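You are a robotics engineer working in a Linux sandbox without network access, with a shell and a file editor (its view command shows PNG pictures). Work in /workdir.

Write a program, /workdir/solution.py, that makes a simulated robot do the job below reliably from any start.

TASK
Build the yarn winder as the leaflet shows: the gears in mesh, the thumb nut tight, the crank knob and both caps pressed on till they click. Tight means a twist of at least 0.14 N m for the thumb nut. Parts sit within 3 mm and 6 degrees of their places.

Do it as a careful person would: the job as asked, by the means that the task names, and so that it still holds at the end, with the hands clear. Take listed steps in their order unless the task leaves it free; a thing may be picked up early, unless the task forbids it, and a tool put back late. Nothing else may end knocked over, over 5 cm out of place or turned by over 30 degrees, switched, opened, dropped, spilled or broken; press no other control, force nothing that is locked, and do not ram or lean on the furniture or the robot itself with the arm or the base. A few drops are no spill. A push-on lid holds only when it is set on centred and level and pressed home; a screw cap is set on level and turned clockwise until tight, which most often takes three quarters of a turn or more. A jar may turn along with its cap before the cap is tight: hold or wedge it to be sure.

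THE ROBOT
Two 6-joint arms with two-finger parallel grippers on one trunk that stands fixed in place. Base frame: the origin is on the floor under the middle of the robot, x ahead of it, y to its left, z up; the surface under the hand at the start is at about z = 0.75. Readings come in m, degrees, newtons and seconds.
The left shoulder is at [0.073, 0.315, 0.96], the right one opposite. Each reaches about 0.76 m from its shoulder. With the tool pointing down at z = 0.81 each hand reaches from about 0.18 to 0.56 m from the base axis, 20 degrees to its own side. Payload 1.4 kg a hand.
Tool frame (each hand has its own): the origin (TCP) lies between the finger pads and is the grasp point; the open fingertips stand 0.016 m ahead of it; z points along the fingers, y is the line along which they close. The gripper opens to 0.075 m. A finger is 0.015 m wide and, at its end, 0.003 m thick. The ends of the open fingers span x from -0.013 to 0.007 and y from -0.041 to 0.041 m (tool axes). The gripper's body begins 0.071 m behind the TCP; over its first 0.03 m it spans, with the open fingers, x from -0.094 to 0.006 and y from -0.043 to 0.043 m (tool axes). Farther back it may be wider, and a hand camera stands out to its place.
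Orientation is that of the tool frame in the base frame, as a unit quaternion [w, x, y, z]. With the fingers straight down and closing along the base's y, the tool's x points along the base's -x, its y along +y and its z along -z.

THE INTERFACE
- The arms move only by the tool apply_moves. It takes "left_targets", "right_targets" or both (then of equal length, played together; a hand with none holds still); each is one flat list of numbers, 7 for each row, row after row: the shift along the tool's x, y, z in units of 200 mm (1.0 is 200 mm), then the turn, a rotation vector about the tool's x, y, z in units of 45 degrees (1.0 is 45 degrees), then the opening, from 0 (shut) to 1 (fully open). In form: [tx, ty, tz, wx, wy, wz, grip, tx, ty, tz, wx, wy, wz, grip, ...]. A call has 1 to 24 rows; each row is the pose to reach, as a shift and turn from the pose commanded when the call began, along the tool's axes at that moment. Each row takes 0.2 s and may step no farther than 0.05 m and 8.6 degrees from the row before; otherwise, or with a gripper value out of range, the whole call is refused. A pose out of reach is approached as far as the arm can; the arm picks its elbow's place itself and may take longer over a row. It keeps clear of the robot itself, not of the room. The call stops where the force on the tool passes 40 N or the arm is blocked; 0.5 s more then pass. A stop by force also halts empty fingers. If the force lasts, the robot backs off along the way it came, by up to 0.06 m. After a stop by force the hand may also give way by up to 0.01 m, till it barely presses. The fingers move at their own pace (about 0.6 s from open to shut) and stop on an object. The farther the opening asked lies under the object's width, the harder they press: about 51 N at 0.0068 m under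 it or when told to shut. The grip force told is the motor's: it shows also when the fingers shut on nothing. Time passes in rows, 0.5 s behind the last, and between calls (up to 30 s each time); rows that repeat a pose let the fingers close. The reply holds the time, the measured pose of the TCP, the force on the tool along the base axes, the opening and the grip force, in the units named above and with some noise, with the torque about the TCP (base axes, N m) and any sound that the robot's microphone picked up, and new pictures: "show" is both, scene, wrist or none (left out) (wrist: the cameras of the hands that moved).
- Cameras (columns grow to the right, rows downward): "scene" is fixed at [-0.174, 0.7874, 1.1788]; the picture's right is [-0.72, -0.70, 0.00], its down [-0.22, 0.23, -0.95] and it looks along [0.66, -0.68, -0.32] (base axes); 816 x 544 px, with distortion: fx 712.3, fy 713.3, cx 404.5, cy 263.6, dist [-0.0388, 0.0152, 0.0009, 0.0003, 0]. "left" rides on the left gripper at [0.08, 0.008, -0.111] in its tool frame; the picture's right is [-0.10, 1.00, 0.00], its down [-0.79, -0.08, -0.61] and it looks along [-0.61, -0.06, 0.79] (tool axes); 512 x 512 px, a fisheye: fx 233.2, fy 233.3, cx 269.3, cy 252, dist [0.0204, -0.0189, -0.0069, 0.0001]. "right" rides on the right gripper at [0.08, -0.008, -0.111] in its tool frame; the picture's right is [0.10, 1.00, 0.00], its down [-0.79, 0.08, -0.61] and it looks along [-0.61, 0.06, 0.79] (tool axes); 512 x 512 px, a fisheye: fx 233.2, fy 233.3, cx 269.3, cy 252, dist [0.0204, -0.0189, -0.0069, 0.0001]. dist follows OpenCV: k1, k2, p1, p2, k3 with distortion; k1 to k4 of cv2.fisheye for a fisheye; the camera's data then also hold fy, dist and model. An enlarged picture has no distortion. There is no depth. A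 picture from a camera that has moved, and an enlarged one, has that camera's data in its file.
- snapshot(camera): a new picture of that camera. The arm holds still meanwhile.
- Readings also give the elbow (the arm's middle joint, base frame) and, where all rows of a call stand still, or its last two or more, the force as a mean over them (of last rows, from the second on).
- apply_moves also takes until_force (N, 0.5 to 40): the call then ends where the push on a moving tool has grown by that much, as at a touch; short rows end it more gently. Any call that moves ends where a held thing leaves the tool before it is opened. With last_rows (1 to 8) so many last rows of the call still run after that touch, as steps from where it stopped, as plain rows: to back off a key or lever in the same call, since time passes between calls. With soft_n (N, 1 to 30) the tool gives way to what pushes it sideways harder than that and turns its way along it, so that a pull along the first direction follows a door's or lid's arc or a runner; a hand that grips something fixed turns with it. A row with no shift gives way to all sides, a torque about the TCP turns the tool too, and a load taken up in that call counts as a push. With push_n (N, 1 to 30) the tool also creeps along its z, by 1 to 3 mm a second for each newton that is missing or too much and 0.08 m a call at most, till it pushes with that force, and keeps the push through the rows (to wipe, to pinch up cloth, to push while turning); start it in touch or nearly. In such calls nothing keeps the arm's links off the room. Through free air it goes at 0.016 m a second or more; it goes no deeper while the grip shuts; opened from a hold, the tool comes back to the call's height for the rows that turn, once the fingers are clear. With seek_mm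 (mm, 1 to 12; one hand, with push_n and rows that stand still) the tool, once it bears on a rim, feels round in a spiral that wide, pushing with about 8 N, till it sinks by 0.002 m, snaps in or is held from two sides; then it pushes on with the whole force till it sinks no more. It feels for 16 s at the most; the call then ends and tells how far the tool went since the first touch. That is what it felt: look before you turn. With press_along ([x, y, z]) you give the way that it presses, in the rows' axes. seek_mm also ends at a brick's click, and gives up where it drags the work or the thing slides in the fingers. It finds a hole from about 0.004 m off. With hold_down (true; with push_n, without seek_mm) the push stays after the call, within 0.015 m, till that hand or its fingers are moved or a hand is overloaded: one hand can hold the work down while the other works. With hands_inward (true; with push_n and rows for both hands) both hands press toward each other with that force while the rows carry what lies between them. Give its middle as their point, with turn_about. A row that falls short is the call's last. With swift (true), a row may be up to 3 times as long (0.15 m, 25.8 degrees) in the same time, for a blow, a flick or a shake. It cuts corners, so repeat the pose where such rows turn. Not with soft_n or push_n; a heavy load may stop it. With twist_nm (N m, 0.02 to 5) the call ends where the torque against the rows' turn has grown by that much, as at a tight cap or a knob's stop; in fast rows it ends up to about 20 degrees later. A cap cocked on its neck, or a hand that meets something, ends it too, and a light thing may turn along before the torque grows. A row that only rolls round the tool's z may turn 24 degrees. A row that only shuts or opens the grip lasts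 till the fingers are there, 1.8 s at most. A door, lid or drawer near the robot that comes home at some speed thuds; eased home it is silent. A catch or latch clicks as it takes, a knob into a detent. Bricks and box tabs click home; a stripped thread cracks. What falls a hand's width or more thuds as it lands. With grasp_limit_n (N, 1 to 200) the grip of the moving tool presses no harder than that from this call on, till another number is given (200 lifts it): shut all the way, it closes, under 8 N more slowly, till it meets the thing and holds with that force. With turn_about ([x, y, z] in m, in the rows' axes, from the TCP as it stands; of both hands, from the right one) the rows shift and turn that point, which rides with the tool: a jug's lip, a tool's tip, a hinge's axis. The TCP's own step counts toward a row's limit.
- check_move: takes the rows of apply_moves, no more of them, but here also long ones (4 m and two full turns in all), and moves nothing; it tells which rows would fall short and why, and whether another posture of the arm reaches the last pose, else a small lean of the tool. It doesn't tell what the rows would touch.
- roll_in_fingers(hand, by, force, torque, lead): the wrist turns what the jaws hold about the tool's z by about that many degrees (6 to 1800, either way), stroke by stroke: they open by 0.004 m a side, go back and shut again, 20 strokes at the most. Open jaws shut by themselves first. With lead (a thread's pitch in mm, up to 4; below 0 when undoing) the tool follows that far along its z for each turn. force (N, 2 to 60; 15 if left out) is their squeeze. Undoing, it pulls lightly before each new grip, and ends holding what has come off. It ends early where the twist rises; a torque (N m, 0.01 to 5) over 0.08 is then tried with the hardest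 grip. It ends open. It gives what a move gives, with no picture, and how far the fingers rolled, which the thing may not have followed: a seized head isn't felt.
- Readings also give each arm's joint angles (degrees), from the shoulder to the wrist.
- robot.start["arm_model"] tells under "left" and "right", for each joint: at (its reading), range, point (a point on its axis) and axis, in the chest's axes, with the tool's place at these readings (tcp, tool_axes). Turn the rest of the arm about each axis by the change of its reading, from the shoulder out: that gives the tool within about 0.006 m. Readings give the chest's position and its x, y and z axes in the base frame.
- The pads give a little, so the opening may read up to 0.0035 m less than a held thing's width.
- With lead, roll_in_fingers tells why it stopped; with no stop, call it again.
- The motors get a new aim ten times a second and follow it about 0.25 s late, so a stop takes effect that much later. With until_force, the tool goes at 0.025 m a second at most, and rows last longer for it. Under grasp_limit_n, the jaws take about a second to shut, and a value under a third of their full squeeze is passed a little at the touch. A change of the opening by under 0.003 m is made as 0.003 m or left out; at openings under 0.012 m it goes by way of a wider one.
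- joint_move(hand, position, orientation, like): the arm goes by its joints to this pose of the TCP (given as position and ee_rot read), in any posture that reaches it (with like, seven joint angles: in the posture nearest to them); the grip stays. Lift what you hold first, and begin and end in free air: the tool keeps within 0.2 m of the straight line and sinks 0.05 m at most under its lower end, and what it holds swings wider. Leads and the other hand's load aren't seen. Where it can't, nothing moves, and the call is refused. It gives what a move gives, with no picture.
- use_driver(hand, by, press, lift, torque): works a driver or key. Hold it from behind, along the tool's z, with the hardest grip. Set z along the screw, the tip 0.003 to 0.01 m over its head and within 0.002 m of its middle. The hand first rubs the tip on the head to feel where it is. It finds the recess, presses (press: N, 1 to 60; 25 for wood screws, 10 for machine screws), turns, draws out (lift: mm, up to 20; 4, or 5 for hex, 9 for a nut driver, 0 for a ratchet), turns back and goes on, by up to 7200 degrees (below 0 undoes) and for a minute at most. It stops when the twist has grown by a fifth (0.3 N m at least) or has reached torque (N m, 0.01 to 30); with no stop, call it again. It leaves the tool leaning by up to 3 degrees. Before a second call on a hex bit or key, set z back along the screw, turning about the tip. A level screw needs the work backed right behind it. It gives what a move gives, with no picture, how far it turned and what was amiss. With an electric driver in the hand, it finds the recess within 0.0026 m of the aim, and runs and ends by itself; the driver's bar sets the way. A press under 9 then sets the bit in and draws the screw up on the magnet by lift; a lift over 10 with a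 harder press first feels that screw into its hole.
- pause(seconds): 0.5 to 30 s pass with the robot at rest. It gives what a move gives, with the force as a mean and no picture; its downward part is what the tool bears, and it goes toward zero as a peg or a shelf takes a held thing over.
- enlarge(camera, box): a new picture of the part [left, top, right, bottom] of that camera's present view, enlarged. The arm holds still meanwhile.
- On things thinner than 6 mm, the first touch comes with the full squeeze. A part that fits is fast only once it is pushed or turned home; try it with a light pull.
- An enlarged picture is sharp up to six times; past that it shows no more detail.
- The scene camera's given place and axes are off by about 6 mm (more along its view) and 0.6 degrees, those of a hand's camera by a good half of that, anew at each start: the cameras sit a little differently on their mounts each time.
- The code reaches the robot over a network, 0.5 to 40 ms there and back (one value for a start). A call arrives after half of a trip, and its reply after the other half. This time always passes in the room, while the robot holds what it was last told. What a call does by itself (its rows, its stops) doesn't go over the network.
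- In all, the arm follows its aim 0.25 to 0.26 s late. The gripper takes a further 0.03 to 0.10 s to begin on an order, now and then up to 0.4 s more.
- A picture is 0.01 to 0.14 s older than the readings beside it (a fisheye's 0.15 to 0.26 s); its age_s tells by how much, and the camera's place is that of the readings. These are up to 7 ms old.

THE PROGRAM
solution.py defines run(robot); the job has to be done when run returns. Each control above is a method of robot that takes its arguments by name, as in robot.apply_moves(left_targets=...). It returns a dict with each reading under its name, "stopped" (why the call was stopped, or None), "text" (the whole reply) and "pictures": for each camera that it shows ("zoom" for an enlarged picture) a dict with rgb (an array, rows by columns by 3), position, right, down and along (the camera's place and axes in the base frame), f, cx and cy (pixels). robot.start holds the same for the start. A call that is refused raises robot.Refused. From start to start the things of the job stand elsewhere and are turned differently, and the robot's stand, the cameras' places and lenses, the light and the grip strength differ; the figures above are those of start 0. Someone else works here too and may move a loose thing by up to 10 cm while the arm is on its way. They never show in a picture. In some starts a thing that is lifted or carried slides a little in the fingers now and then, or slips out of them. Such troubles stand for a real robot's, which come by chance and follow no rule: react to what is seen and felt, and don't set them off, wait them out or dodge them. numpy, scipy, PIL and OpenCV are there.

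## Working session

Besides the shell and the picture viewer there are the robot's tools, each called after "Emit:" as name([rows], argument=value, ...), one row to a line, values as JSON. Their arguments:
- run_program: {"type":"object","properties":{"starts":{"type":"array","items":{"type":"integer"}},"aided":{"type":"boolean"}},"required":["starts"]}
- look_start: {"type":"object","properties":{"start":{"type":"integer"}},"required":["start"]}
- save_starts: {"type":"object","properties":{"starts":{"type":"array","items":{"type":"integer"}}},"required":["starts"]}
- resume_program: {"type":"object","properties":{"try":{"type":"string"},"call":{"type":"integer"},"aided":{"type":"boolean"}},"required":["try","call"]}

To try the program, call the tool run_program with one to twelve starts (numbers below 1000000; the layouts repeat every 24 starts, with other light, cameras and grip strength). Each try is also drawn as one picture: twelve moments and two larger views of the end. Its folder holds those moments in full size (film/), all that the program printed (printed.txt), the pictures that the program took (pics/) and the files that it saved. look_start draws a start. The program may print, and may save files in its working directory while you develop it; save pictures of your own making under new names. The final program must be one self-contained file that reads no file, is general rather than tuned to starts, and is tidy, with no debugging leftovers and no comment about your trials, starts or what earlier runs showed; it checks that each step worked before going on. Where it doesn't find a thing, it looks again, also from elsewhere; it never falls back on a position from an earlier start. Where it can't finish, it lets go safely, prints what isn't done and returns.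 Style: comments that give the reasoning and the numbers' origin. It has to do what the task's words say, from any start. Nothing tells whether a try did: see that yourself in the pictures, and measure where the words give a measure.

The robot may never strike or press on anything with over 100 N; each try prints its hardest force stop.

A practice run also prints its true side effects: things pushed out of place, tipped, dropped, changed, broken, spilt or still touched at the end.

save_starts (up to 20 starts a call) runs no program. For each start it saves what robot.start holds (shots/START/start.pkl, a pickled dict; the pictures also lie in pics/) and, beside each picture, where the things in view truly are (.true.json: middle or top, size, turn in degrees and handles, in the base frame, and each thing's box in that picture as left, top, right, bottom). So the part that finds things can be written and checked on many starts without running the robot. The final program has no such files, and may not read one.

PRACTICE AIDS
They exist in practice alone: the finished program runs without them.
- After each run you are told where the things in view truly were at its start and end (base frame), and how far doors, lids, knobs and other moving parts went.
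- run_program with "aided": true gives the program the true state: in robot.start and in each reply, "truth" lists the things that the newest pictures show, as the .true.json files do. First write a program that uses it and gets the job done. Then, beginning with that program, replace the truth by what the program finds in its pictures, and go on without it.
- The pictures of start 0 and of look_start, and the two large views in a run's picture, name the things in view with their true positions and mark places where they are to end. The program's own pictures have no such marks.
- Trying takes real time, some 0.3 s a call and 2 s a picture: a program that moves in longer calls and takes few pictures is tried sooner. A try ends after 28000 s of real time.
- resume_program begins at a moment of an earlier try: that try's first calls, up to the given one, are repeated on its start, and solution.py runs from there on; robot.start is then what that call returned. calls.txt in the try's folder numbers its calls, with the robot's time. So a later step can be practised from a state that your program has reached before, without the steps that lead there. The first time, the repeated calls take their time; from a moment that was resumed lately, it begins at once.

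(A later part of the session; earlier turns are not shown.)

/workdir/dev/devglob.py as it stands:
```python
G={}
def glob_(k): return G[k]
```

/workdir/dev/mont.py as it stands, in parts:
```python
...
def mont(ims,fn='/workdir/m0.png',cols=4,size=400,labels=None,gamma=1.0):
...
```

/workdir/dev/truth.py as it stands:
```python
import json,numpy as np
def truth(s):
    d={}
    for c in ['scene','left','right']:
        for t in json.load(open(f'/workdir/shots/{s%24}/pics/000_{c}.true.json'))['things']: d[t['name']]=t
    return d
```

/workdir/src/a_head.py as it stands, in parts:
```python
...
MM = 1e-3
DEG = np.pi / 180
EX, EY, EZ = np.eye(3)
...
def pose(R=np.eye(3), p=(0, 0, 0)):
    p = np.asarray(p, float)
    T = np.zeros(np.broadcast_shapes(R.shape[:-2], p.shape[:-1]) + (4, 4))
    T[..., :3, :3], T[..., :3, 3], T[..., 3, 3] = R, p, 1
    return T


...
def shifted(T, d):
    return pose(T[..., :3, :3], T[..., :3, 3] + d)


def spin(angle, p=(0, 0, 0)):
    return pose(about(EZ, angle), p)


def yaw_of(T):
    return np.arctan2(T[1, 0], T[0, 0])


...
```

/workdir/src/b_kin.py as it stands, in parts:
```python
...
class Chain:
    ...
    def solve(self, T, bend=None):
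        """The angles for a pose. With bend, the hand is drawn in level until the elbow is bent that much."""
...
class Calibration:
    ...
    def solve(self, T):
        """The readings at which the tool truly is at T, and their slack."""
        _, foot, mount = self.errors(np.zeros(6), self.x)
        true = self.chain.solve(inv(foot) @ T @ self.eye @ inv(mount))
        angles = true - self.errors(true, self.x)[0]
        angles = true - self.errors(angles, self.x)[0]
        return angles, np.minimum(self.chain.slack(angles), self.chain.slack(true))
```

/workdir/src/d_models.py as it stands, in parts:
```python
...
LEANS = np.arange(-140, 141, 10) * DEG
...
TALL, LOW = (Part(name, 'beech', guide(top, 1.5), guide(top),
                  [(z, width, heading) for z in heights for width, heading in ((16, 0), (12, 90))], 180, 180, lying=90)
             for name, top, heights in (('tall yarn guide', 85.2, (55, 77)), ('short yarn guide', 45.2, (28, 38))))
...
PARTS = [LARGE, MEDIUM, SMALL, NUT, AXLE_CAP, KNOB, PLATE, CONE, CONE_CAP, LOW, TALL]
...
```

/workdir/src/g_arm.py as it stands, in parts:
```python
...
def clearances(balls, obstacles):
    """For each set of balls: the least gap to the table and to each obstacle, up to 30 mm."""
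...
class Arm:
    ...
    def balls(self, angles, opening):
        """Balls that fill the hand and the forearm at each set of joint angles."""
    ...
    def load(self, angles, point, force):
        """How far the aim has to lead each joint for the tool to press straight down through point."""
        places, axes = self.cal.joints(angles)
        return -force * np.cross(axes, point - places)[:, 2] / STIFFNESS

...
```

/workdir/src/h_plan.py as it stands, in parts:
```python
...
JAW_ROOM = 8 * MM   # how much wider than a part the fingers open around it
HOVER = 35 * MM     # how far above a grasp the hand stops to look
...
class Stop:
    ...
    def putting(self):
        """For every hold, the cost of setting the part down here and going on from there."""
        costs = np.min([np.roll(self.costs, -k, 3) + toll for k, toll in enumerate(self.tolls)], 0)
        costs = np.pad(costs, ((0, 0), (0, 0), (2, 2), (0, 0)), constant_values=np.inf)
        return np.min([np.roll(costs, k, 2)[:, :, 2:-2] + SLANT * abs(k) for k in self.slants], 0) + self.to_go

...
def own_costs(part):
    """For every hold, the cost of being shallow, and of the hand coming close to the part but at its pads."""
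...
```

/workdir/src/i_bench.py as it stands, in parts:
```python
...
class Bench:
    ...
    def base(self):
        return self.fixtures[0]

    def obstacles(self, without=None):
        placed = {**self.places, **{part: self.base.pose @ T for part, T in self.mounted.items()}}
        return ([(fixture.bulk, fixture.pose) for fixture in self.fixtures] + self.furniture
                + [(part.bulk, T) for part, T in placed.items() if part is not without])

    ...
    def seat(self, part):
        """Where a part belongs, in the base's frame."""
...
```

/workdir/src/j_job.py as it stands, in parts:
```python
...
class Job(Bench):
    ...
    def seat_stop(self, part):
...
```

```bash
cd /workdir && sed -n 100,235p runs/041_start22/log.txt | grep -E "^      |^  nut|screw|While" | sed 's/  */ /g' | cut -c1-100 | tr '\n' ';' | fold -w 200; echo; for r in runs/04[01]_start*; do echo -n "$r: "; awk '/^screw/{f=1} /inspected thumb/{f=0} f' $r/log.txt | grep "^      " | tail -9 | awk '{printf "%s/%s ", $1,$2}'; awk '/^screw/{f=1} /grasp axle/{f=0} f' $r/log.txt | grep "^ base" | tail -2 | head -1| sed 's/  */ /g'; done
```

```text
 nut 6 356.89 5.37 [ 0.11 0.1 5.34 0. 0.06 -1.89] 0.89 -0.03; nut 9 352.55 4.12 [ 0.14 0.13 4.21 0.04 0.08 -0.17] 0.9 0.73; nut 12 353.45 2.98 [ 0.15 0.13 2.96 0.03 0.03 -0.15] 0.86 0.51; nut 15 361.2
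4 1.71 [ 0.07 0.05 1.59 -0.02 0.04 -1.38] 0.86 0.29; 15.0 0.47 ; 29.53 0.26 ; 44.27 0.41 ; 58.86 0.41 ; 73.45 0.52 ; 87.94 0.52 ; 102.41 0.27 ; 117.15 0.12 ; 15.0 0.59 ; 29.41 0.55 ; 43.86 0.48 ; 58.3
8 0.47 ; 72.91 0.6 ; 87.3 0.53 ; 101.77 1.32 ; 104.46 1.22 ; 118.24 1.74 ; 120.49 2.64 ; nut 18 355.41 0.35 [ 0.1 0.09 0.25 0.01 -0.01 -0.44] 0.88 2.64; 4.0 1.59 ; 6.41 2.37 ; 8.04 2.08 ; 9.96 2.5 ; 1
1.46 2.38 ; 13.08 2.62 ; 14.46 2.84 ;While fitting the thumb nut: the base is not where it was.;screw left 50.0 120.0; nut 0 0.0 0.12 [-0. -0.02 0.23 -0. 0.06 0.45] 0.84 0.0; 4.0 0.97 ; 7.03 0.69 ; 10
.34 1.39 ; 12.95 1.54 ; 15.41 1.77 ; 17.64 2.02 ; 19.63 1.85 ; 21.77 2.35 ; 23.42 2.28 ; 25.15 2.21 ; 26.93 2.45 ; 28.48 2.9 ; 29.58 2.55 ;While fitting the thumb nut: the base is not where it was.;sc
rew left 40.0 120.0; nut 0 0.0 0.02 [ 0.02 0.13 0.09 0.05 0.02 -0.93] 0.8 0.0; 4.0 1.13 ; 6.87 1.96 ; 8.91 2.3 ; 10.61 2.87 ; 11.73 2.85 ;
runs/040_start10: 9.74/1.72 12.02/1.3 14.72/1.43 17.29/1.96 19.34/2.15 21.19/2.12 23.07/2.4 24.67/2.6 26.07/2.6  base [-0.05 1.24 0.91] [ 0.01 0.01 -3.43] 0.54
runs/040_start11: 43.0/2.04 44.95/2.16 46.8/2.04 48.75/2.4 50.36/2.28 52.08/2.28 53.8/2.04 55.76/2.75 57.01/3.65  base [-3.22 1.92 1.43] [-0.04 -0.03 0.07] 0.74
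runs/040_start12: 64.34/1.58 66.76/1.57 69.19/1.68 71.51/1.92 73.59/1.79 75.8/1.79 78.01/2.02 79.99/3.3 80.7/3.52  base [ 1.48 -0.61 0.63] [-0.04 -0.12 -0.19] 0.7
runs/040_start13: 62.64/1.32 65.32/1.49 67.83/1.39 70.44/1.68 72.76/1.84 74.92/1.97 76.96/1.57 79.39/2.92 80.47/3.48  base [-0.21 0.48 -0.82] [-0.02 -0.04 0.05] 0.52
runs/040_start14: runs/040_start15: 127.33/0.48 130.84/0.42 134.43/0.53 137.89/0.72 141.17/0.97 144.2/0.8 147.41/0.75 150.66/0.98 4.0/0.29  base [ 0.73 -0.05 -0.5 ] [ 0.05 -0.06 -0.44] 0.62
runs/040_start16: runs/040_start17: 73.23/1.7 75.53/1.72 77.81/1.92 79.88/1.8 82.09/1.78 84.31/2.06 86.24/2.25 87.99/3.56 88.43/3.9  base [0.86 0.67 0.81] [-0. -0.06 -0.08] 0.72
runs/040_start18: 107.68/1.69 109.99/1.76 112.23/1.57 114.65/1.25 117.4/1.66 119.74/2.27 4.0/2.48 5.52/2.96 6.56/3.04  base [-1.01 1.27 0.81] [ 0.02 -0.05 -0.28] 0.74
runs/040_start9: 64.06/1.28 66.78/1.64 69.13/1.75 71.39/1.85 73.54/1.85 75.7/1.71 77.99/1.94 80.05/2.92 81.13/3.74  base [-2.32 3.18 0.94] [ 0.05 0.02 -0.16] 0.85
runs/041_start11: 46.12/1.71 48.42/1.71 50.71/1.82 52.89/1.81 55.07/2.17 56.9/1.7 59.2/1.94 61.26/2.85 62.41/3.43  base [-1.97 2.5 1.65] [-0.08 -0.08 0.03] 0.81
runs/041_start14: 10.82/1.12 13.7/1.1 16.59/1.24 19.35/1.18 22.17/1.39 24.78/1.36 27.42/1.6 29.82/2.78 31.04/3.37  base [0.25 1.64 1.62] [-0.02 -0.07 -0.91] 0.71
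runs/041_start15: 66.86/1.47 69.39/1.6 71.8/1.57 74.23/1.81 76.42/2.16 78.25/1.9 80.36/2.03 82.33/3.54 82.79/3.87  base [-0.49 0.29 0.8 ] [ 0.05 -0.05 0.15] 0.74
runs/041_start16: 27.09/1.18 29.91/1.68 32.22/1.89 34.34/1.7 36.64/1.69 38.95/1.7 41.24/2.23 43.02/3.21 43.81/3.65  base [0.26 0.7 0.66] [-0.01 -0.13 -0.04] 0.76
runs/041_start18: 107.85/1.59 110.26/1.86 112.39/1.44 114.96/1.72 117.24/1.49 119.75/2.39 4.0/2.48 5.52/3.35 6.17/3.33  base [-1.05 1.81 0.75] [ 0.05 -0.05 -0.57] 0.72
runs/041_start19: 62.17/1.18 64.99/1.08 67.92/1.81 70.11/1.62 72.49/1.55 74.95/1.39 77.55/2.06 79.49/3.43 80.07/3.85  base [ 0.36 -0.93 0.64] [ 0.03 -0.04 -0.18] 0.78
runs/041_start20: 62.9/1.44 65.46/1.4 68.06/1.62 70.44/1.62 72.81/1.85 74.97/1.6 77.37/1.72 79.65/3.01 80.65/3.26  base [-1.83 2.38 0.84] [ 0.03 -0.01 -0.16] 0.79
runs/041_start21: 15.26/1.48 17.78/1.44 20.34/1.81 22.53/1.92 24.61/2.29 26.33/1.99 28.33/2.49 29.84/3.53 30.31/3.59  base [-0.89 -0.13 0.33] [-0.02 -0.03 -0.14] 0.75
runs/041_start22: 25.15/2.21 26.93/2.45 28.48/2.9 29.58/2.55 4.0/1.13 6.87/1.96 8.91/2.3 10.61/2.87 11.73/2.85  base [-2.64 0.63 0.36] [ 0.03 -0.03 -1.74] 0.48
runs/041_start23: 35.33/1.41 37.93/1.21 40.72/1.55 43.17/1.64 45.53/1.52 48.0/1.83 50.18/2.43 51.75/3.48 52.27/3.65  base [0.92 2.7 1.48] [0.17 0.06 0.12] 0.78
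```

```bash
cd /workdir && sed -n 301,341p runs/041_start22/log.txt | sed 's/np.float64(\([0-9.]*\))/\1/g; s/  */ /g; s/peck along.side.z//' | cut -c1-110; echo ...; sed -n 410,470p runs/041_start22/log.txt | sed 's/np.float64(\([0-9.]*\))/\1/g; s/  */ /g; s/peck along.side.z//' | cut -c1-110 | awk 'NR<14 || NR>42'
```

```text
grasp crank knob left 0 70.0 2.0
 lies [-0.94 0.21 -0.75 -0.43 0.02 0.08] 0.89
 gripped [-0.23 -0.23 0.47] 18.6 20.0
 held [-0.23 -0.07 0.34 0.05 -0.87 -0.07] 0.88
 held [-0.27 -0.09 0.53 0.09 -0.38 -0.22] 0.79
 base [-0.31 0.66 -0.88] [ 0.03 -0.07 -0.19] 0.72
 mate [-0.03 0.08 0. -0.03 0.01 -0.14] 0.77
  [ 0.29 2.19 -0.39] [-0. 3.] 2.5 
  [0.04 0.81 0.17] [0. 0.] 2.5 
  [-1.32 -0.67 -0.34] [-0.88 -0.17] 2.5 
  [ 1.33 0.21 -0.48] [ 1.06 -0. ] 2.5 
  [ 0.26 0. -0.44] [-0.18 -0.18] 2.5 
  [-1.9 -0.8 -0.38] [-1.59 0.18] 2.5 
  [-0.87 0.49 -0.34] [-1.41 0.36] 2.5 
  [ 3.02 0.79 -0.65] [ 2.47 -0.01] 2.5 
  [-2.81 -0.04 -0.49] [-2.65 0.19] 2.5 
  [ 2.35 -0.12 -0.4 ] [ 2.3 -0.19] 2.5 
  [-2.36 1.13 -0.36] [-1.94 0.54] 2.5 
  [-0.04 -1.7 -0.58] [ 0.7 -0.71] 2.5 
  [ 0.81 -1.05 -0.53] [ 1.06 -0.71] 2.5 
  [ 3.82 0.56 -0.38] [ 3.71 -0.19] 2.5 
  [-3.93 -0.7 -0.67] [-3.89 0.02] 2.5 
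  [ 0.43 0.43 -0.35] [-0.36 -0.35] 2.5 
  [-2.05 0.16 -0.63] [-1.59 0.18] 2.5 
  [-0.31 -1.07 -0.44] [-0.53 -0.53] 2.5 
  [ 12.65 -4.97 -13.98] [ 3.36 -0.54] 2.5 
 lower 0.0 3.5 [-2.14 -0.84 -1.63 -0.24 1.11 0.24] 
 pulse 8 [-2.69 -2.23 -1.69 -0.35 0.62 0.22] 
 pulse 12 [-1.98 -0.86 -1.72 -0.43 0.36 0.01] 
 pulse 16 [-1.49 -1.86 -2.08 -0.29 0.48 -0.03] 
 lower 0.0 0 [-0.05 0.08 -0.28 -0.22 0.13 0.14] 
 gear large gear [-0.68 0.6 0.52 -0.07 0.13 2.27] 0.71
 gear medium gear [ 0.61 0.06 0.17 -0.02 0.02 -2.73] 0.55
 gear small gear [ 0.22 -0.96 0.18 0.01 0.01 2.99] 0.6
 gear large gear [-0.2 0.26 0.18 0.01 0.03 0.2 ] 0.82
 gear medium gear [ 0.04 0.17 0.22 0.01 -0. -1.04] 0.71
 gear small gear [-0.02 -0.17 -0.05 0. -0.01 -0.9 ] 0.73
 base [-0.72 -0.78 0.59] [ 0.03 -0.07 -0.2 ] 0.67
 base [ 0.28 -0.21 0.18] [-0.04 -0.01 0.03] 0.71
 inspected crank knob [ 0.08 -0.21 11.8 0.05 0.01 -136.71] [0.08, 0.09, 0.13]
While fitting the crank knob: the crank knob is not on its peg the right way.
...
grasp crank knob left 0 -40.0 1.98
 lies [-0.06 -0.22 -0.27 0.14 -0.16 -0.06] 0.42
 gripped [ 0.34 0.46 -0.93] 18.4 20.0
 held [-1.19 0.37 -0.81 0.12 0.05 0.07] 0.51
 held [ 2.5 -0.36 0.93 -0.21 0.25 -0.1 ] 0.74
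 base [ 0.69 -0.83 1.06] [-0.01 0.01 -0. ] 0.73
 mate [-0.09 -0.02 -0. -0. 0.01 0.05] 0.79
  [ 0.4 2.9 -0.36] [-0. 3.] 2.5 
  [-0.11 -0.55 -0.57] [0. 0.] 2.5 
  [ 0.85 0.02 -0.48] [0.13 0.33] 2.5 
  [-2.22 0.27 -0.66] [-0.43 0.36] 2.5 
  [-0.49 1.04 -0.45] [-0.43 0.36] 2.5 
  [ 0.02 0.26 -0.29] [-0.56 0.03] 2.5 
 lower 0.0 3.5 [ 0.24 -1.03 -0.24 -0.02 0.42 0.02] 
 pulse 8 [ 1.01 -0.9 -0.22 -0.45 -0.33 -0.06] 
 pulse 12 [ 1.56 -1.29 -0.39 -0.43 -0.26 0.12] 
 pulse 16 [-0.23 -1.2 -1.66 -0.46 0. 0.03] heard: snap
 lower 0.0 0 [ 0.86 -0.95 -0.75 -0.27 -0.27 0.17] 
 gear large gear [-0. 0.13 0.26 -0.03 0.03 -0. ] 0.82
 gear medium gear [-0.24 0.33 0.28 -0.01 0.01 5.18] 0.65
 gear small gear [ 0.17 0.18 0.14 0. -0.01 -13.16] 0.65
 gear large gear [ 0.02 0.18 0.32 -0.04 0.06 -0.15] 0.82
 gear medium gear [-0.14 0.28 0.22 -0.01 0. -0.19] 0.63
 gear small gear [ 0.07 0.12 0.08 0.01 -0.01 -0.54] 0.72
 base [-1.2 0.5 -0.89] [-0.02 -0.01 -0.21] 0.67
 gear large gear [ 0.11 0.21 0.23 0.04 0.06 -0.39] 0.8
 gear medium gear [ 0. 0.01 0.1 0.03 -0.04 -0.3 ] 0.7
 gear small gear [-0.17 -0.26 -0.2 -0.01 -0.01 0.11] 0.68
 base [0.57 0.63 0.17] [-0.03 -0.01 0.22] 0.68
 knob turned -0.1 0.74
 inspected crank knob [ 0.15 0.08 0.73 -0.18 0.26 166.05] [0.75, 0.61, 0.52]
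[checkpoint 1437 crank knob 3208 s]
```

```bash
cd /workdir && cat dev/hooks.py dev/p1.py dev/go.sh dev/build.py; ls runs/041_start22/ov | wc -l
```

```text
import sys,pickle,time,os,glob; sys.path.insert(0,'/workdir/dev')
np.set_printoptions(precision=2,suppress=True,linewidth=200)
class Tap:
    "counts calls, keeps the newest truth"
    def __init__(s,robot): s.r=robot; s.start=robot.start; s.Refused=robot.Refused; s.n=0; s.truth={}; s.keep(robot.start); s.t0=time.time(); s.time=0
    def keep(s,r):
        s.time=r.get('time',getattr(s,'time',0))
        t=r.get('truth') or []
        if isinstance(t,dict): t=[x for v in t.values() for x in (v['things'] if isinstance(v,dict) else v if isinstance(v,list) else [])]
        for x in t: s.truth[x['name']]=x
    def __getattr__(s,k):
        f=getattr(s.r,k)
        def g(**kw):
            r=f(**kw); s.n+=1; s.keep(r); return r
        return g
def gauge(job,d):
    "true frame -> my frame"
    A=np.array([f.pose[:2,3] for f in job.fixtures[:3]]); B=np.array([d[k]['centre'][:2] for k in('yarn winder base','gear board','cone board')])
    a=(A-A.mean(0))@[1,1j]; b=(B-B.mean(0))@[1,1j]
    return inv(pose(p=np.r_[B.mean(0),0])@spin(np.angle((b*a.conj()).sum()))@pose(p=-np.r_[A.mean(0),0]))
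class Pk(pickle.Pickler):
    def persistent_id(s,o):
        if isinstance(o,Tap): return 'robot'
        if isinstance(o,Part): return o.name
        if isinstance(o,Shape):
            for k,v in globals().items():
                if v is o and k.isupper(): return k
            for p in PARTS:
                if p.shape is o: return p.name+':shape'
                if p.bulk is o: return p.name+':bulk'
    def reducer_override(s,o):
        if isinstance(o,View): return (_view,({k:v for k,v in o.__dict__.items() if k not in('fields','colour')},))
        if type(o).__name__ in('Job','Bench','Arm','Fixture','Calibration','Chain','Shape') : return (_make,(type(o).__name__,),o.__dict__)
        if o is _view or o is _make: return (_glob,(o.__name__,))
        return NotImplemented
def _view(d):
    v=View.__new__(View); v.__dict__.update(d); v.prepare(); return v
def _make(k): return globals()[k].__new__(globals()[k])
import devglob; devglob.G=globals(); _glob=devglob.glob_
def save(o,fn): Pk(open(fn,'wb')).dump(o)
def load(fn,robot=None):
    u=pickle.Unpickler(open(fn,'rb'))
    def pl(k):
        if k=='robot': return robot
        if k in globals(): return globals()[k]
        n,_,a=k.partition(':'); p=[p for p in PARTS if p.name==n][0]; return getattr(p,a) if a else p
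    u.persistent_load=pl; return u.load()
def mm(T): return np.r_[T[:3,3]*1e3,rotvec(T[:3,:3])/DEG]
def checkpoint(job,tag=''): save(job,f'job{job.robot.n}.pkl'); print('[checkpoint',job.robot.n,tag,round(job.robot.time),'s]')
def resume(robot,fn):
    robot=Tap(robot); job=load('/workdir/runs/'+fn,robot); robot.n=int(fn.split('job')[1][:-4]); return job

PICS=[]
def say(*a): print(*[round(float(x),2) if isinstance(x,(float,np.floating)) else x for x in a])
def said(arm): return ' | '.join(l for l in arm.reply['text'].split('\n') if not l.startswith(('left_','right_','chest','time','stops so far')) and 'joints allow' not in l)
def draw(view,items,scale=2,gamma=.7,others=(),im=None,col=None):
    if im is None: im=cv2.resize((255*(view.rgb/255.)**gamma).astype(np.uint8),None,fx=scale,fy=scale,interpolation=cv2.INTER_CUBIC)
    for sh,T in items:
        m=Edges(view,sh,T,others)
        for p,o in zip(m.u,m.outline): cv2.circle(im,tuple(int(x) for x in np.round((p+.5)*scale-.5)),1,col or ((0,255,0) if o else (0,255,255)),-1)
    return im
def shot(view,shape,T):
    im=draw(view,[(shape,T)],1)[::-1,::-1]; PICS.append(cv2.resize(im,(400,400),interpolation=cv2.INTER_AREA))
def finish(cols=4,size=400,last=8):
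    from mont import mont
    if PICS:
        mont(PICS[-last:],cols=cols,size=size); os.makedirs('ov',exist_ok=True)
        for k,p in enumerate(PICS): cv2.imwrite(f'ov/{k:03}.jpg',p[...,::-1])
def judge(job,part,T):
    d=getattr(job.robot,'truth',{})
    if T is None or part.name not in d or 'gear board' not in d or 'cone board' not in d: return ''
    t=d[part.name]; c=apply(gauge(job,d),t['centre']); return f"err {norm(apply(T,part.shape.middle)-c+[0,0,.001])*1e3:.1f} tilt {np.arccos(T[2,2])/DEG:.0f}/{t['tilt']}"

def watch(arm,chunk):
    d=arm.cal.chain.solve(arm.read)-arm.cal.chain.solve(chunk[-1]); t=said(arm); a=arm.cal.chain.solve(chunk)
    open('calls.log','a').write(f"{arm.robot.n} {arm.name} rows {len(chunk)} lag {d/DEG} at {arm.angles/DEG} xyz {arm.read[:3,3]*1e3} slack {arm.cal.chain.slack(a).min()/DEG:.0f} {t}\n")
    if t and 'snap' not in t: print('  !',arm.robot.n,arm.name,t)
_resume=resume
def resume(robot,fn):
    job=_resume(robot,fn); job.__dict__.setdefault('clicked',set()); return job
STRICT=False; ATTEMPTS=3
RESUME=os.path.exists('/workdir/dev/resume.txt') and open('/workdir/dev/resume.txt').read().strip()
def run(robot):
    import traceback
    if RESUME: job=resume(robot,RESUME); robot=job.robot
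    else: robot=Tap(robot); job=Job(robot)
    out=sys.stdout; sys.stdout=open('log.txt','w',buffering=1); err=''
    try:
        job.build(); job.withdraw()
    except Exception: err=traceback.format_exc()[-500:]; print(err); checkpoint(job,'crash')
    sys.stdout=out; finish()
    import resource; print(''.join(l[6:] for l in open('log.txt') if l.startswith('While'))[-600:]+err+'END',len(job.mounted),robot.n,round(robot.time),round(time.time()-robot.t0),round(time.process_time()),resource.getrusage(0).ru_maxrss>>10)
#!/bin/bash
# go.sh [RUN/jobN.pkl] : build the dev program, resuming or not
cd /workdir; python3 dev/build.py dev/p1.py >/dev/null
if [ -n "$1" ]; then sed -i "s|^RESUME=.*|RESUME='$1'; STRICT=${2:-True}|" solution.py; else sed -i "s|^RESUME=.*|RESUME=None|" solution.py; fi; grep '^RESUME' solution.py
import glob,sys
def source(): return '\n\n'.join(open(f).read() for f in sorted(glob.glob('/workdir/src/*.py')))
if __name__=='__main__':
    s=source()
    if len(sys.argv)>1 and sys.argv[1]!='final': s+='\n\nexec(open("/workdir/dev/hooks.py").read())\n'+open(sys.argv[1]).read()
    else: s=''.join(l for l in s.splitlines(True) if not l.rstrip().endswith('#DBG'))
    open('/workdir/solution.py','w').write(s); print(len(s.splitlines()),'lines')
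145
```

```bash
cd /workdir && sed -n 357,396p runs/041_start22/log.txt | sed 's/np.float64(\([0-9.]*\))/\1/g; s/  */ /g; s/peck along.side.z//' | cut -c1-110 | head -24; sed -n 444,453p runs/041_start22/log.txt | sed 's/  */ /g; s/peck along.side.z//' | cut -c1-110; python3 - <<'EOF'
import re
n=0
for i,l in enumerate(open('/workdir/runs/041_start22/log.txt'),1):
    if re.match(r' (held|lies|base|inspected| nut)',l):
        if 300<i<312 or 410<i<418: print(n,i,l[:60].strip())
        n+=1
EOF
cat dev/mont.py
```

```text
grasp crank knob left 0 70.0 1.96
 lies [-0.18 -0.07 -0.78 -0.02 0.02 0.03] 0.88
 gripped [ 0.67 -0.64 -0.53] 18.6 20.0
 held [ 0.88 -0.14 1.03 0.19 0.13 -0.52] 0.81
 held [-0.2 -0.14 0.44 0.07 -0.19 -0.18] 0.64
 gear large gear [-0.35 0.31 0.02 -0.05 -0.01 -0.36] 0.76
 gear medium gear [-0.04 0.06 0.08 -0. 0. -6.48] 0.52
 gear small gear [ 0.06 0.11 0.06 0.01 -0. -10.07] 0.69
 gear large gear [-0.3 0.29 0. -0.05 -0. -0.16] 0.76
 gear medium gear [-0.04 0.04 0.09 -0. 0. -0.35] 0.55
 gear small gear [ 0.03 0.1 0.05 0.01 0. -0.22] 0.69
 base [-0.49 0.72 -0.28] [ 0.04 -0.03 0.3 ] 0.7
 mate [-0.1 0.06 0.01 -0.05 -0.02 0.42] 0.71
  [ 0.38 2.56 -0.71] [-0. 3.] 2.5 
  [ 0.5 0.78 -0.71] [-0. 0.] 2.5 
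  [-1.23 -0.17 -0.6 ] [-0.71 -0.02] 2.5 
  [ 1.33 0.75 -0.49] [ 0.18 -0.17] 2.5 
  [ 0.18 -1.58 -0.58] [ 0.18 -0.17] 2.5 
  [-0.47 -1.04 -0.96] [ 0.18 -0.17] 2.5 
  [ 0.72 0.36 -0.67] [ 0.53 -0.16] 2.5 
  [ 2.06 -0.39 -1.09] [ 2.3 -0.12] 2.5 
  [-3.73 -0.1 -0.96] [-2.47 -0.06] 2.5 
  [-1.04 -0.22 -0.93] [-2.3 0.12] 2.5 
  [-1.95 0.2 -0.62] [-2.3 0.12] 2.5 
  [ 0.92 -2.35 -0.49] [ 0.12 -2.13] 2.5 
  [ 2.65 1.59 -0.24] [2.49 0.56] 2.5 
  [ 0.66 0.33 -0.47] [0.51 1.32] 2.5 
  [ 0.61 1.94 -0.55] [-0.15 1.57] 2.5 
  [ 2.87 0.47 -0.32] [2.59 0.33] 2.5 
  [-2.96 1.81 -1.02] [-2.18 1.22] 2.5 
  [-0.69 -2.45 -0.35] [-0.21 -2.01] 2.5 
  [ 0.63 0.31 -7.87] [-0.48 1.7 ] 2.5 
 lower 0.0 3.5 [ 0.24 -1.03 -0.24 -0.02 0.42 0.02] 
 pulse 8 [ 1.01 -0.9 -0.22 -0.45 -0.33 -0.06] 
74 302 lies [-0.94  0.21 -0.75 -0.43  0.02  0.08] 0.89
75 304 held [-0.23 -0.07  0.34  0.05 -0.87 -0.07] 0.88
76 305 held [-0.27 -0.09  0.53  0.09 -0.38 -0.22] 0.79
77 306 base [-0.31  0.66 -0.88] [ 0.03 -0.07 -0.19] 0.72
94 411 lies [-0.06 -0.22 -0.27  0.14 -0.16 -0.06] 0.42
95 413 held [-1.19  0.37 -0.81  0.12  0.05  0.07] 0.51
96 414 held [ 2.5  -0.36  0.93 -0.21  0.25 -0.1 ] 0.74
97 415 base [ 0.69 -0.83  1.06] [-0.01  0.01 -0.  ] 0.73
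from PIL import Image, ImageDraw
import numpy as np
def mont(ims,fn='/workdir/m0.png',cols=4,size=400,labels=None,gamma=1.0):
    rows=(len(ims)+cols-1)//cols
    M=Image.new('RGB',(cols*size,rows*size))
    for i,a in enumerate(ims):
        if isinstance(a,str): a=np.array(Image.open(a).convert('RGB'))
        if gamma!=1: a=(255*(a/255.)**gamma).astype(np.uint8)
        im=Image.fromarray(a); s=size/max(im.size); im=im.resize((int(im.size[0]*s),int(im.size[1]*s)),Image.LANCZOS)
        if labels: ImageDraw.Draw(im).text((3,3),str(labels[i]),fill=(255,255,0))
        M.paste(im,((i%cols)*size,(i//cols)*size))
    M.save(fn)
```

```bash
cd /workdir && python3 -c "
import sys; sys.path.insert(0,'dev')
from mont import mont
mont(['runs/041_start22/ov/%03d.jpg'%k for k in (76,77,96,97)],cols=4,size=400)"
```

```text
(no output)
```

View /workdir/m0.png

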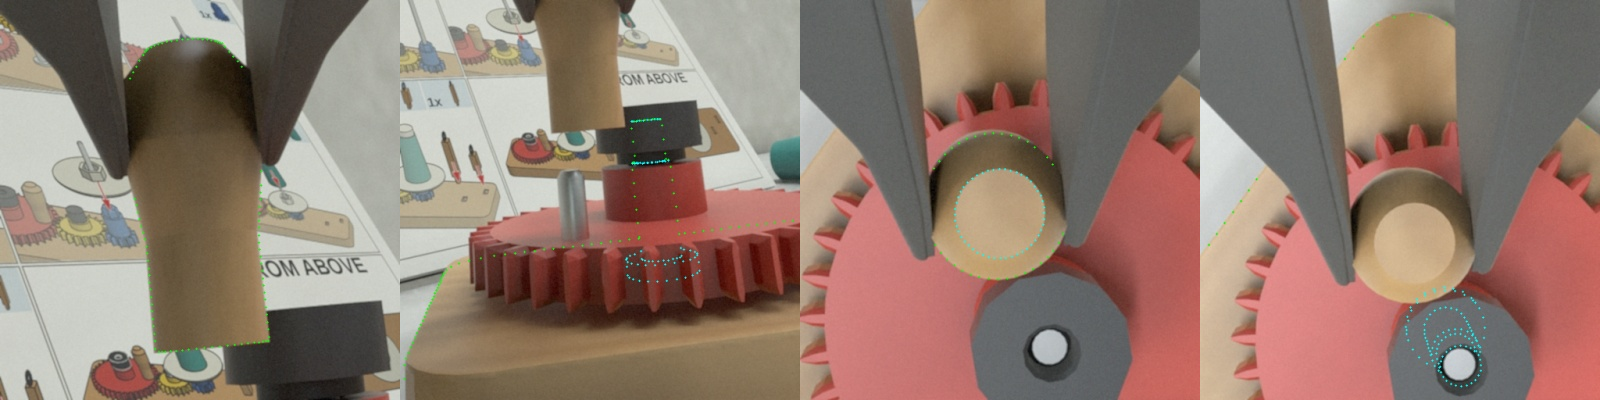

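```bash
cd /workdir && cat dev/tdiag.py dev/replay.py dev/env.py dev/ed.py; ls runs/041_start11 | grep job; cat src/b_kin.py | sed -n 1,75p
```

```text
exec(open('/workdir/dev/env.py').read())
NM={id(v):k for k,v in globals().items() if isinstance(v,Shape)}; NM.update({id(p.bulk):p.name for p in PARTS})
def diag(n,p,seat=False):
    job=load(f'/workdir/dev/w{n}.pkl')
    for q in PARTS[:PARTS.index(p)]: job.mounted[q]=job.seat(q); del job.places[q]
    T=job.base.pose@job.seat(p) if seat else job.places[p]; ob=job.obstacles(p); rows=[]; own=own_costs(p)
    print(n,p.name,'at',T[:3,3].round(3),'axis',T[:3,2],'x',T[:3,0])
    for a in job.arms:
        for g in range(len(p.widths)):
            tools=(T@p.holds[g]).reshape(-1,4,4); ang,sl=a.cal.solve(tools); sl2=a.cal.solve(shifted(tools,HOVER*EZ))[1]
            ok=np.flatnonzero((sl>-6*DEG)&(tools[:,2,2]<.3)&(abs(tools[:,2,1])<.8)&np.isfinite(own[g].ravel()))
            if not len(ok): continue
            B=a.balls(ang[ok],p.widths[g]+JAW_ROOM); G=np.array([clearances(B,[o])[:,-1] if clearances(B,[o]).shape[1]>1 else np.full(len(B),.03) for o in ob]+[clearances(B,[])[:,0]]).T
            for i,k in enumerate(ok):
                rows.append((min(G[i].min()*1e3,min(sl[k],sl2[k])/DEG),f"{a.name[0]} g{g} lean{LEANS[k//len(p.spins)]/DEG:.0f} h{p.spins[k%len(p.spins)]/DEG:.0f} tilt{np.arccos(-tools[k,2,2])/DEG:.0f} side{np.arcsin(tools[k,2,1])/DEG:.0f} slack {sl[k]/DEG:.1f}/{sl2[k]/DEG:.1f} gap {G[i].min()*1e3:.1f} {([NM[id(o[0])] for o in ob]+['table'])[G[i].argmin()]}"))
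    for r in sorted(rows,reverse=True)[:4]: print('    ',r[1])
if __name__=='__main__':
  for a in [(0,CONE),(9,KNOB),(22,KNOB),(17,AXLE_CAP),(23,AXLE_CAP),(9,LOW,1),(11,TALL,1),(11,LOW,1)]: diag(*a)
exec(open('/workdir/dev/env.py').read())
class Fake:
    def __init__(s,n): s.start=pickle.load(open(f'/workdir/shots/{n}/start.pkl','rb')); s.start.setdefault('text',''); s.truth=truth(n); s.n=0; s.time=0
def pic(f):
    d=json.load(open(f[:-3]+'json')); d['rgb']=np.array(Image.open(f).convert('RGB')); return d
def wides(run,n):
    job=Job(Fake(n)); W=[[],[]]
    for k,a in enumerate(job.arms):
        a.opening=0.
        W[k]=[a.view(pic(f)) for f in sorted(glob.glob(f'/workdir/runs/{run}_start{n}/pics/*_{a.name}.png'))[1:]]
        a.white=np.median([unit(table_colour(v)) for v in W[k][:9]],0)
        for v in W[k]: v.white=a.white
    return job,W
def zooms(run,job):
    out=[]
    for f in sorted(glob.glob(f'/workdir/runs/{run}/pics/*zoom.png')):
        d=pic(f); k=int(os.path.basename(f)[:3]); nb=glob.glob(f'/workdir/runs/{run}/pics/{k+1:03}_*.png')
        a=job.arms['right' in nb[0]] if nb and 'zoom' not in nb[0] else job.arms[d['position'][1]<0]
        out.append((k,a.view(d)))
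    return out
def told(job,f,opening=0.):
    "a view from a saved picture, with the angles taken from the told camera pose"
    d=pic(f); a=job.arms['right' in f] if 'zoom' not in f else None
    if a is None: a=max(job.arms,key=lambda a:a.cal.chain.slack(a.cal.chain.solve(View(d).pose@inv(a.cal.mount))))
    a.read=View(d).pose@inv(a.cal.mount); a.opening=opening; return a.view(d)
def wide_files(run): return sorted(f for f in glob.glob(f'/workdir/runs/{run}/pics/*.png') if 'zoom' not in f and 'scene' not in f)
import sys,glob,pickle,time; sys.path.insert(0,'/workdir/dev')
for _f in sorted(glob.glob('/workdir/src/*.py')): exec(compile(open(_f).read(),_f,'exec'))
from mont import mont
from truth import truth
np.set_printoptions(precision=4,suppress=True,linewidth=160)
def readpose(r,h):
    w,x,y,z=r[h+'_ee_rot']; return pose(Rotation.from_quat([x,y,z,w]).as_matrix(),r[h+'_position'])
exec(open('/workdir/dev/hooks.py').read())
import json
from PIL import Image
def runview(run,k,arm,opening):
    f=sorted(glob.glob(f'/workdir/runs/{run}/pics/*.png'))[k]; d=json.load(open(f[:-3]+'json')); d['rgb']=np.array(Image.open(f).convert('RGB')); arm.opening=opening
    return arm.view(d)
def sub(fn,a,b):
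    fn='/workdir/src/'+[f for f in __import__('os').listdir('/workdir/src') if f.startswith(fn)][0]
    s=open(fn).read(); assert s.count(a)==1,(fn,s.count(a),a); open(fn,'w').write(s.replace(a,b))
job200.pkl
job227.pkl
job260.pkl
job562.pkl
job593.pkl
job647.pkl
job691.pkl
job726.pkl
job757.pkl
# ---------------------------------------------------------------- the arm's joints

class Chain:
    """An arm as its motors read it.

    Angles count from the pose with the upper arm upright and the tool level and ahead. There the
    joints turn about the base's z, y, y, y, z and x, which allows a closed solution.
    """
    AXES = np.array([EZ, EY, EY, EY, EZ, EX])
    LEVEL = np.array([0, 0, 90, 0, 90, 0])
    TOOL = np.array([[0., 0, 1], [0, 1, 0], [-1, 0, 0]])

    def __init__(self, start, name):
        model = start['arm_model'][name]
        at, limits, points, axes = (np.array(model[k], float)[[0, 1, 3, 4, 5, 6]]
                                    for k in ('at', 'range', 'point', 'axis'))
        T, origins, signs = pose(p=start['chest position']), [], []
        for i in range(6):
            origins.append(apply(T, points[i]))
            signs.append(np.sign(T[:3, :3] @ axes[i] @ self.AXES[i]))
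            R = about(unit(axes[i]), (self.LEVEL[i] - at[i]) * DEG)
            T = T @ pose(R, points[i] - R @ points[i])
        origins[4] = origins[5] = np.r_[origins[4][:2], origins[5][2]]  # the wrist axes meet
        self.foot = origins[0]
        self.links = np.diff(origins + [apply(T, model['tcp'])], axis=0) * [1, 0, 1]
        self.limits = np.sort((limits - self.LEVEL[:, None]) * np.array(signs)[:, None]) * DEG

    def frames(self, angles):
        """The tool's pose, and each joint's place and axis."""
        R, p, places, axes = np.eye(3), self.foot + 0 * angles[..., :1], [], []
        for i in range(6):
            R = R @ about(self.AXES[i], angles[..., i])
            places.append(p)
            axes.append(R @ self.AXES[i])
            p = p + R @ self.links[i]
        return pose(R @ self.TOOL, p), np.stack(places, -2), np.stack(axes, -2)

    def tool(self, angles):
        return self.frames(angles)[0]

    def solve(self, T, bend=None):
        """The angles for a pose. With bend, the hand is drawn in level until the elbow is bent that much."""
        R = T[..., :3, :3] @ self.TOOL.T
        wrist = T[..., :3, 3] - R @ self.links[5] - self.foot
        swing = np.arctan2(wrist[..., 1], wrist[..., 0])
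        M = about(EZ, -swing) @ R
        pitch = np.arctan2(-M[..., 2, 0], M[..., 0, 0])
        # In the arm's upright plane, as complex numbers.
        first, upper, fore, hand = self.links[:4, 0] + 1j * self.links[:4, 2]
        span = norm(wrist[..., :2]) + 1j * wrist[..., 2] - first - hand * np.exp(-1j * pitch)
        if bend:
            longest = abs(abs(upper) + abs(fore) * np.exp(1j * bend))
            span = np.minimum(span.real, np.sqrt((longest ** 2 - span.imag ** 2).clip(0))) + 1j * span.imag
        cos = (abs(span) ** 2 - abs(upper) ** 2 - abs(fore) ** 2) / abs(2 * upper * fore)
        elbow = np.arccos(np.clip(cos, -1, 1)) - np.angle(upper / fore)
        shoulder = np.angle((upper + fore * np.exp(-1j * elbow)) / span)
        return np.stack([swing, shoulder, elbow, wrap(pitch - shoulder - elbow),
                         np.arcsin(np.clip(M[..., 1, 0], -1, 1)),
                         np.arctan2(-M[..., 1, 2], M[..., 1, 1])], -1)

    def room(self, angles):
        """How much closer the camera may come to the arm's own foot and upper arm. The robot
        refuses to bring its middle within about 85 mm of their axes."""
        T, places, _ = self.frames(angles)
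        camera = apply(T, [.078, 0, -.111])
        shoulder, upper = camera - places[..., 1, :], unit(places[..., 2, :] - places[..., 1, :])
        along = np.sum(shoulder * upper, -1, keepdims=True).clip(0)
        foot = camera - self.foot
        foot[..., 2] = (foot[..., 2] - .04).clip(0)
        return np.minimum(norm(shoulder - along * upper), norm(foot)) - .095

    def slack(self, angles):
        """Angle left to the nearest limit. A nearly straight elbow and a wrist bent fully
        sideways count as limits too: there small moves of the tool need large ones of the joints."""
        upper, fore = self.links[1:3, 0] + 1j * self.links[1:3, 2]
```

View /workdir/runs/041_start11/film.png

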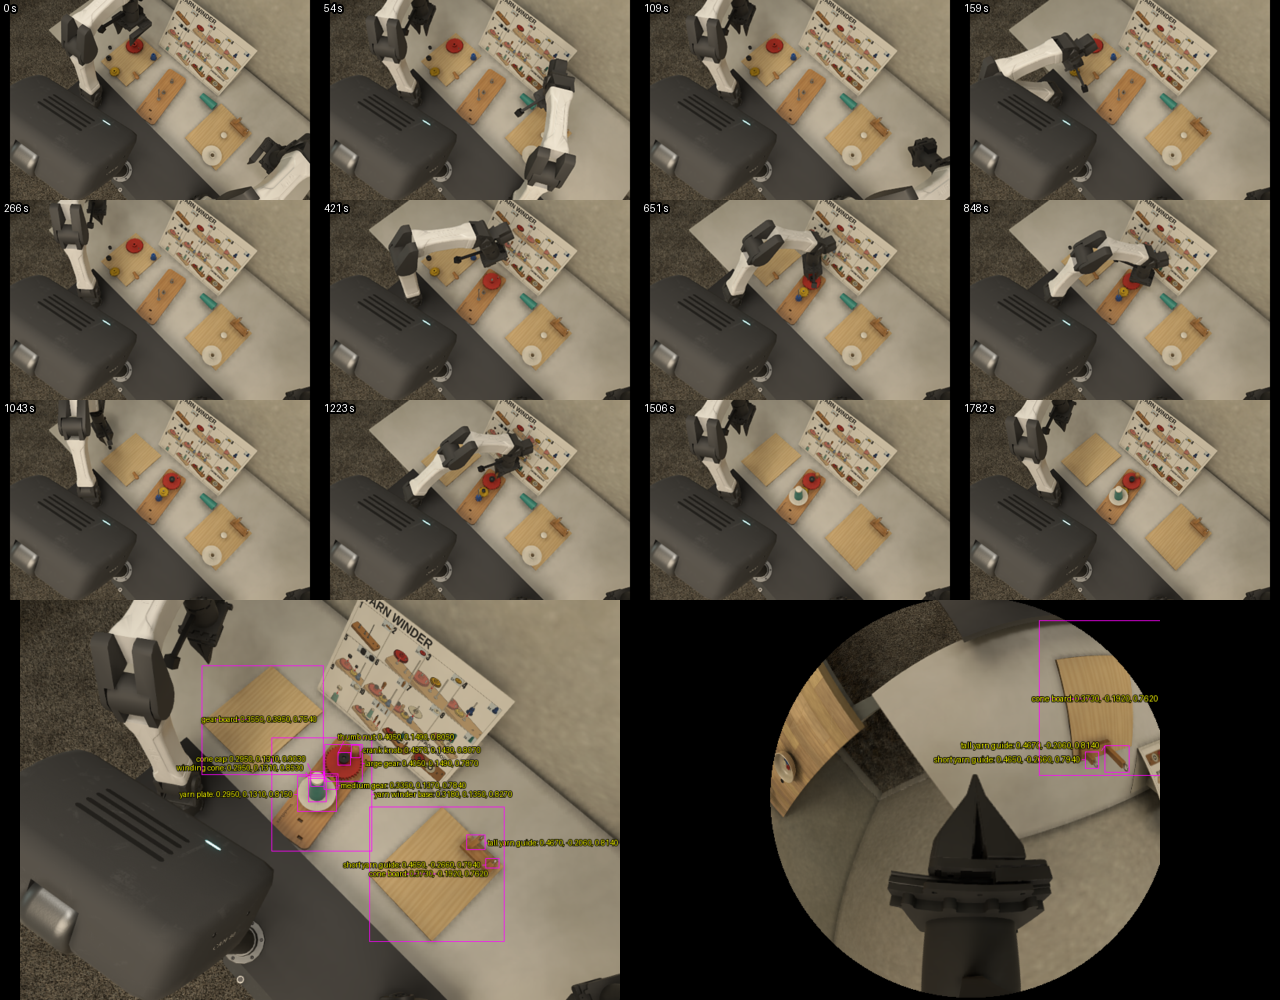

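```bash
cd /workdir && export OMP_NUM_THREADS=1 && cat > t.py <<'EOF'
exec(open('/workdir/dev/env.py').read())
NM={id(v):k for k,v in globals().items() if isinstance(v,Shape)}; NM.update({id(p.bulk):p.name for p in PARTS})
job=load('runs/041_start11/job757.pkl')
print(job.base.pose[:3,3], yaw_of(job.base.pose)/DEG)
def diag(job,p,T):
    ob=job.obstacles(p); rows=[]; own=own_costs(p)
    print(p.name,'at',T[:3,3].round(3))
    for a in job.arms:
        for g in range(len(p.widths)):
            tools=(T@p.holds[g]).reshape(-1,4,4); ang,sl=a.cal.solve(tools); sl2=a.cal.solve(shifted(tools,HOVER*EZ))[1]
            ok=np.flatnonzero((sl>-15*DEG)&(tools[:,2,2]<.3)&(abs(tools[:,2,1])<.8)&np.isfinite(own[g].ravel()))
            if not len(ok): continue
            B=a.balls(ang[ok],p.widths[g]+JAW_ROOM); G=np.array([clearances(B,[o])[:,-1] if clearances(B,[o]).shape[1]>1 else np.full(len(B),.03) for o in ob]+[clearances(B,[])[:,0]]).T
            for i,k in enumerate(ok):
                rows.append((min(G[i].min()*1e3,min(sl[k],sl2[k])/DEG),f"{a.name[0]} g{g} lean{LEANS[k//len(p.spins)]/DEG:.0f} h{p.spins[k%len(p.spins)]/DEG:.0f} tilt{np.arccos(-tools[k,2,2])/DEG:.0f} slack {sl[k]/DEG:.1f}/{sl2[k]/DEG:.1f} ang {(ang[k]/DEG).round()} gap {G[i].min()*1e3:.1f} {([NM[id(o[0])] for o in ob]+['table'])[G[i].argmin()]}"))
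    for r in sorted(rows,reverse=True)[:6]: print('    ',r[1])
diag(job,LOW,job.base.pose@job.seat(LOW))
diag(job,TALL,job.base.pose@job.seat(TALL))
B=job.base.pose
for d in (0,10,20,30,40):
  for ang in (0,-10,10):
    job.base.pose=shifted(B@spin(ang*DEG),[d*MM,0,0])
    print(d,ang,[round(float((own_costs(p)+job.seat_stop(p).putting()).min()),2) for p in (LOW,TALL)],end='; ')
  print()
print(job.furniture[1][1][:3,3])
EOF
python3 t.py
```

```text
[0.31 0.14 0.75] -170.04773713971977
short yarn guide at [0.18 0.09 0.76]
     r g2 lean10 h180 tilt10 slack 31.8/30.1 ang [ 70.  39.   2.  44. -10.  61.] gap -1.6 PLATFORM
     l g2 lean10 h180 tilt10 slack 36.7/40.8 ang [-58.   7.  48.  27.   8. -67.] gap -1.6 PLATFORM
     r g6 lean10 h180 tilt10 slack 31.8/30.0 ang [ 70.  38.   2.  45. -10.  61.] gap -2.0 PLATFORM
     l g6 lean10 h180 tilt10 slack 36.9/41.1 ang [-58.   6.  48.  28.   8. -68.] gap -2.0 PLATFORM
     r g4 lean10 h180 tilt10 slack 32.2/30.6 ang [ 70.  39.   2.  43. -10.  61.] gap -6.9 PLATFORM
     l g4 lean10 h180 tilt10 slack 35.9/39.8 ang [-58.   8.  49.  25.   8. -68.] gap -6.9 PLATFORM
tall yarn guide at [0.21 0.12 0.76]
     r g7 lean50 h180 tilt50 slack 46.8/45.2 ang [ 60.  22.  32.  -7.  28. -26.] gap 14.2 cone cap
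     l g7 lean-20 h0 tilt20 slack 24.3/17.1 ang [-60.  26.  20.  59.   6.  19.] gap 14.0 winding cone
     l g3 lean-20 h0 tilt20 slack 24.9/17.6 ang [-60.  26.  20.  58.   6.  19.] gap 13.1 PLATFORM
     r g3 lean50 h180 tilt50 slack 46.6/45.1 ang [ 60.  23.  31.  -7.  28. -26.] gap 12.6 cone cap
     r g6 lean30 h180 tilt30 slack 30.6/28.3 ang [ 75.  35.  -1.  42. -28.  63.] gap 12.3 cone cap
     l g6 lean30 h180 tilt30 slack 31.9/37.5 ang [-62.  -8.  53.  30.  27. -70.] gap 12.3 cone cap
0 0 [inf, 0.13]; 0 -10 [inf, 0.28]; 0 10 [3.28, 0.13]; 
10 0 [3.3, 0.14]; 10 -10 [3.29, 0.28]; 10 10 [1.3, 0.13]; 
20 0 [1.31, 0.14]; 20 -10 [1.6, 0.15]; 20 10 [0.12, 0.13]; 
30 0 [0.83, 0.14]; 30 -10 [0.93, 0.16]; 30 10 [0.01, 0.13]; 
40 0 [0.04, 0.14]; 40 -10 [0.92, 0.16]; 40 10 [0.01, 0.13]; 
[0.58 0.15 0.75]
```

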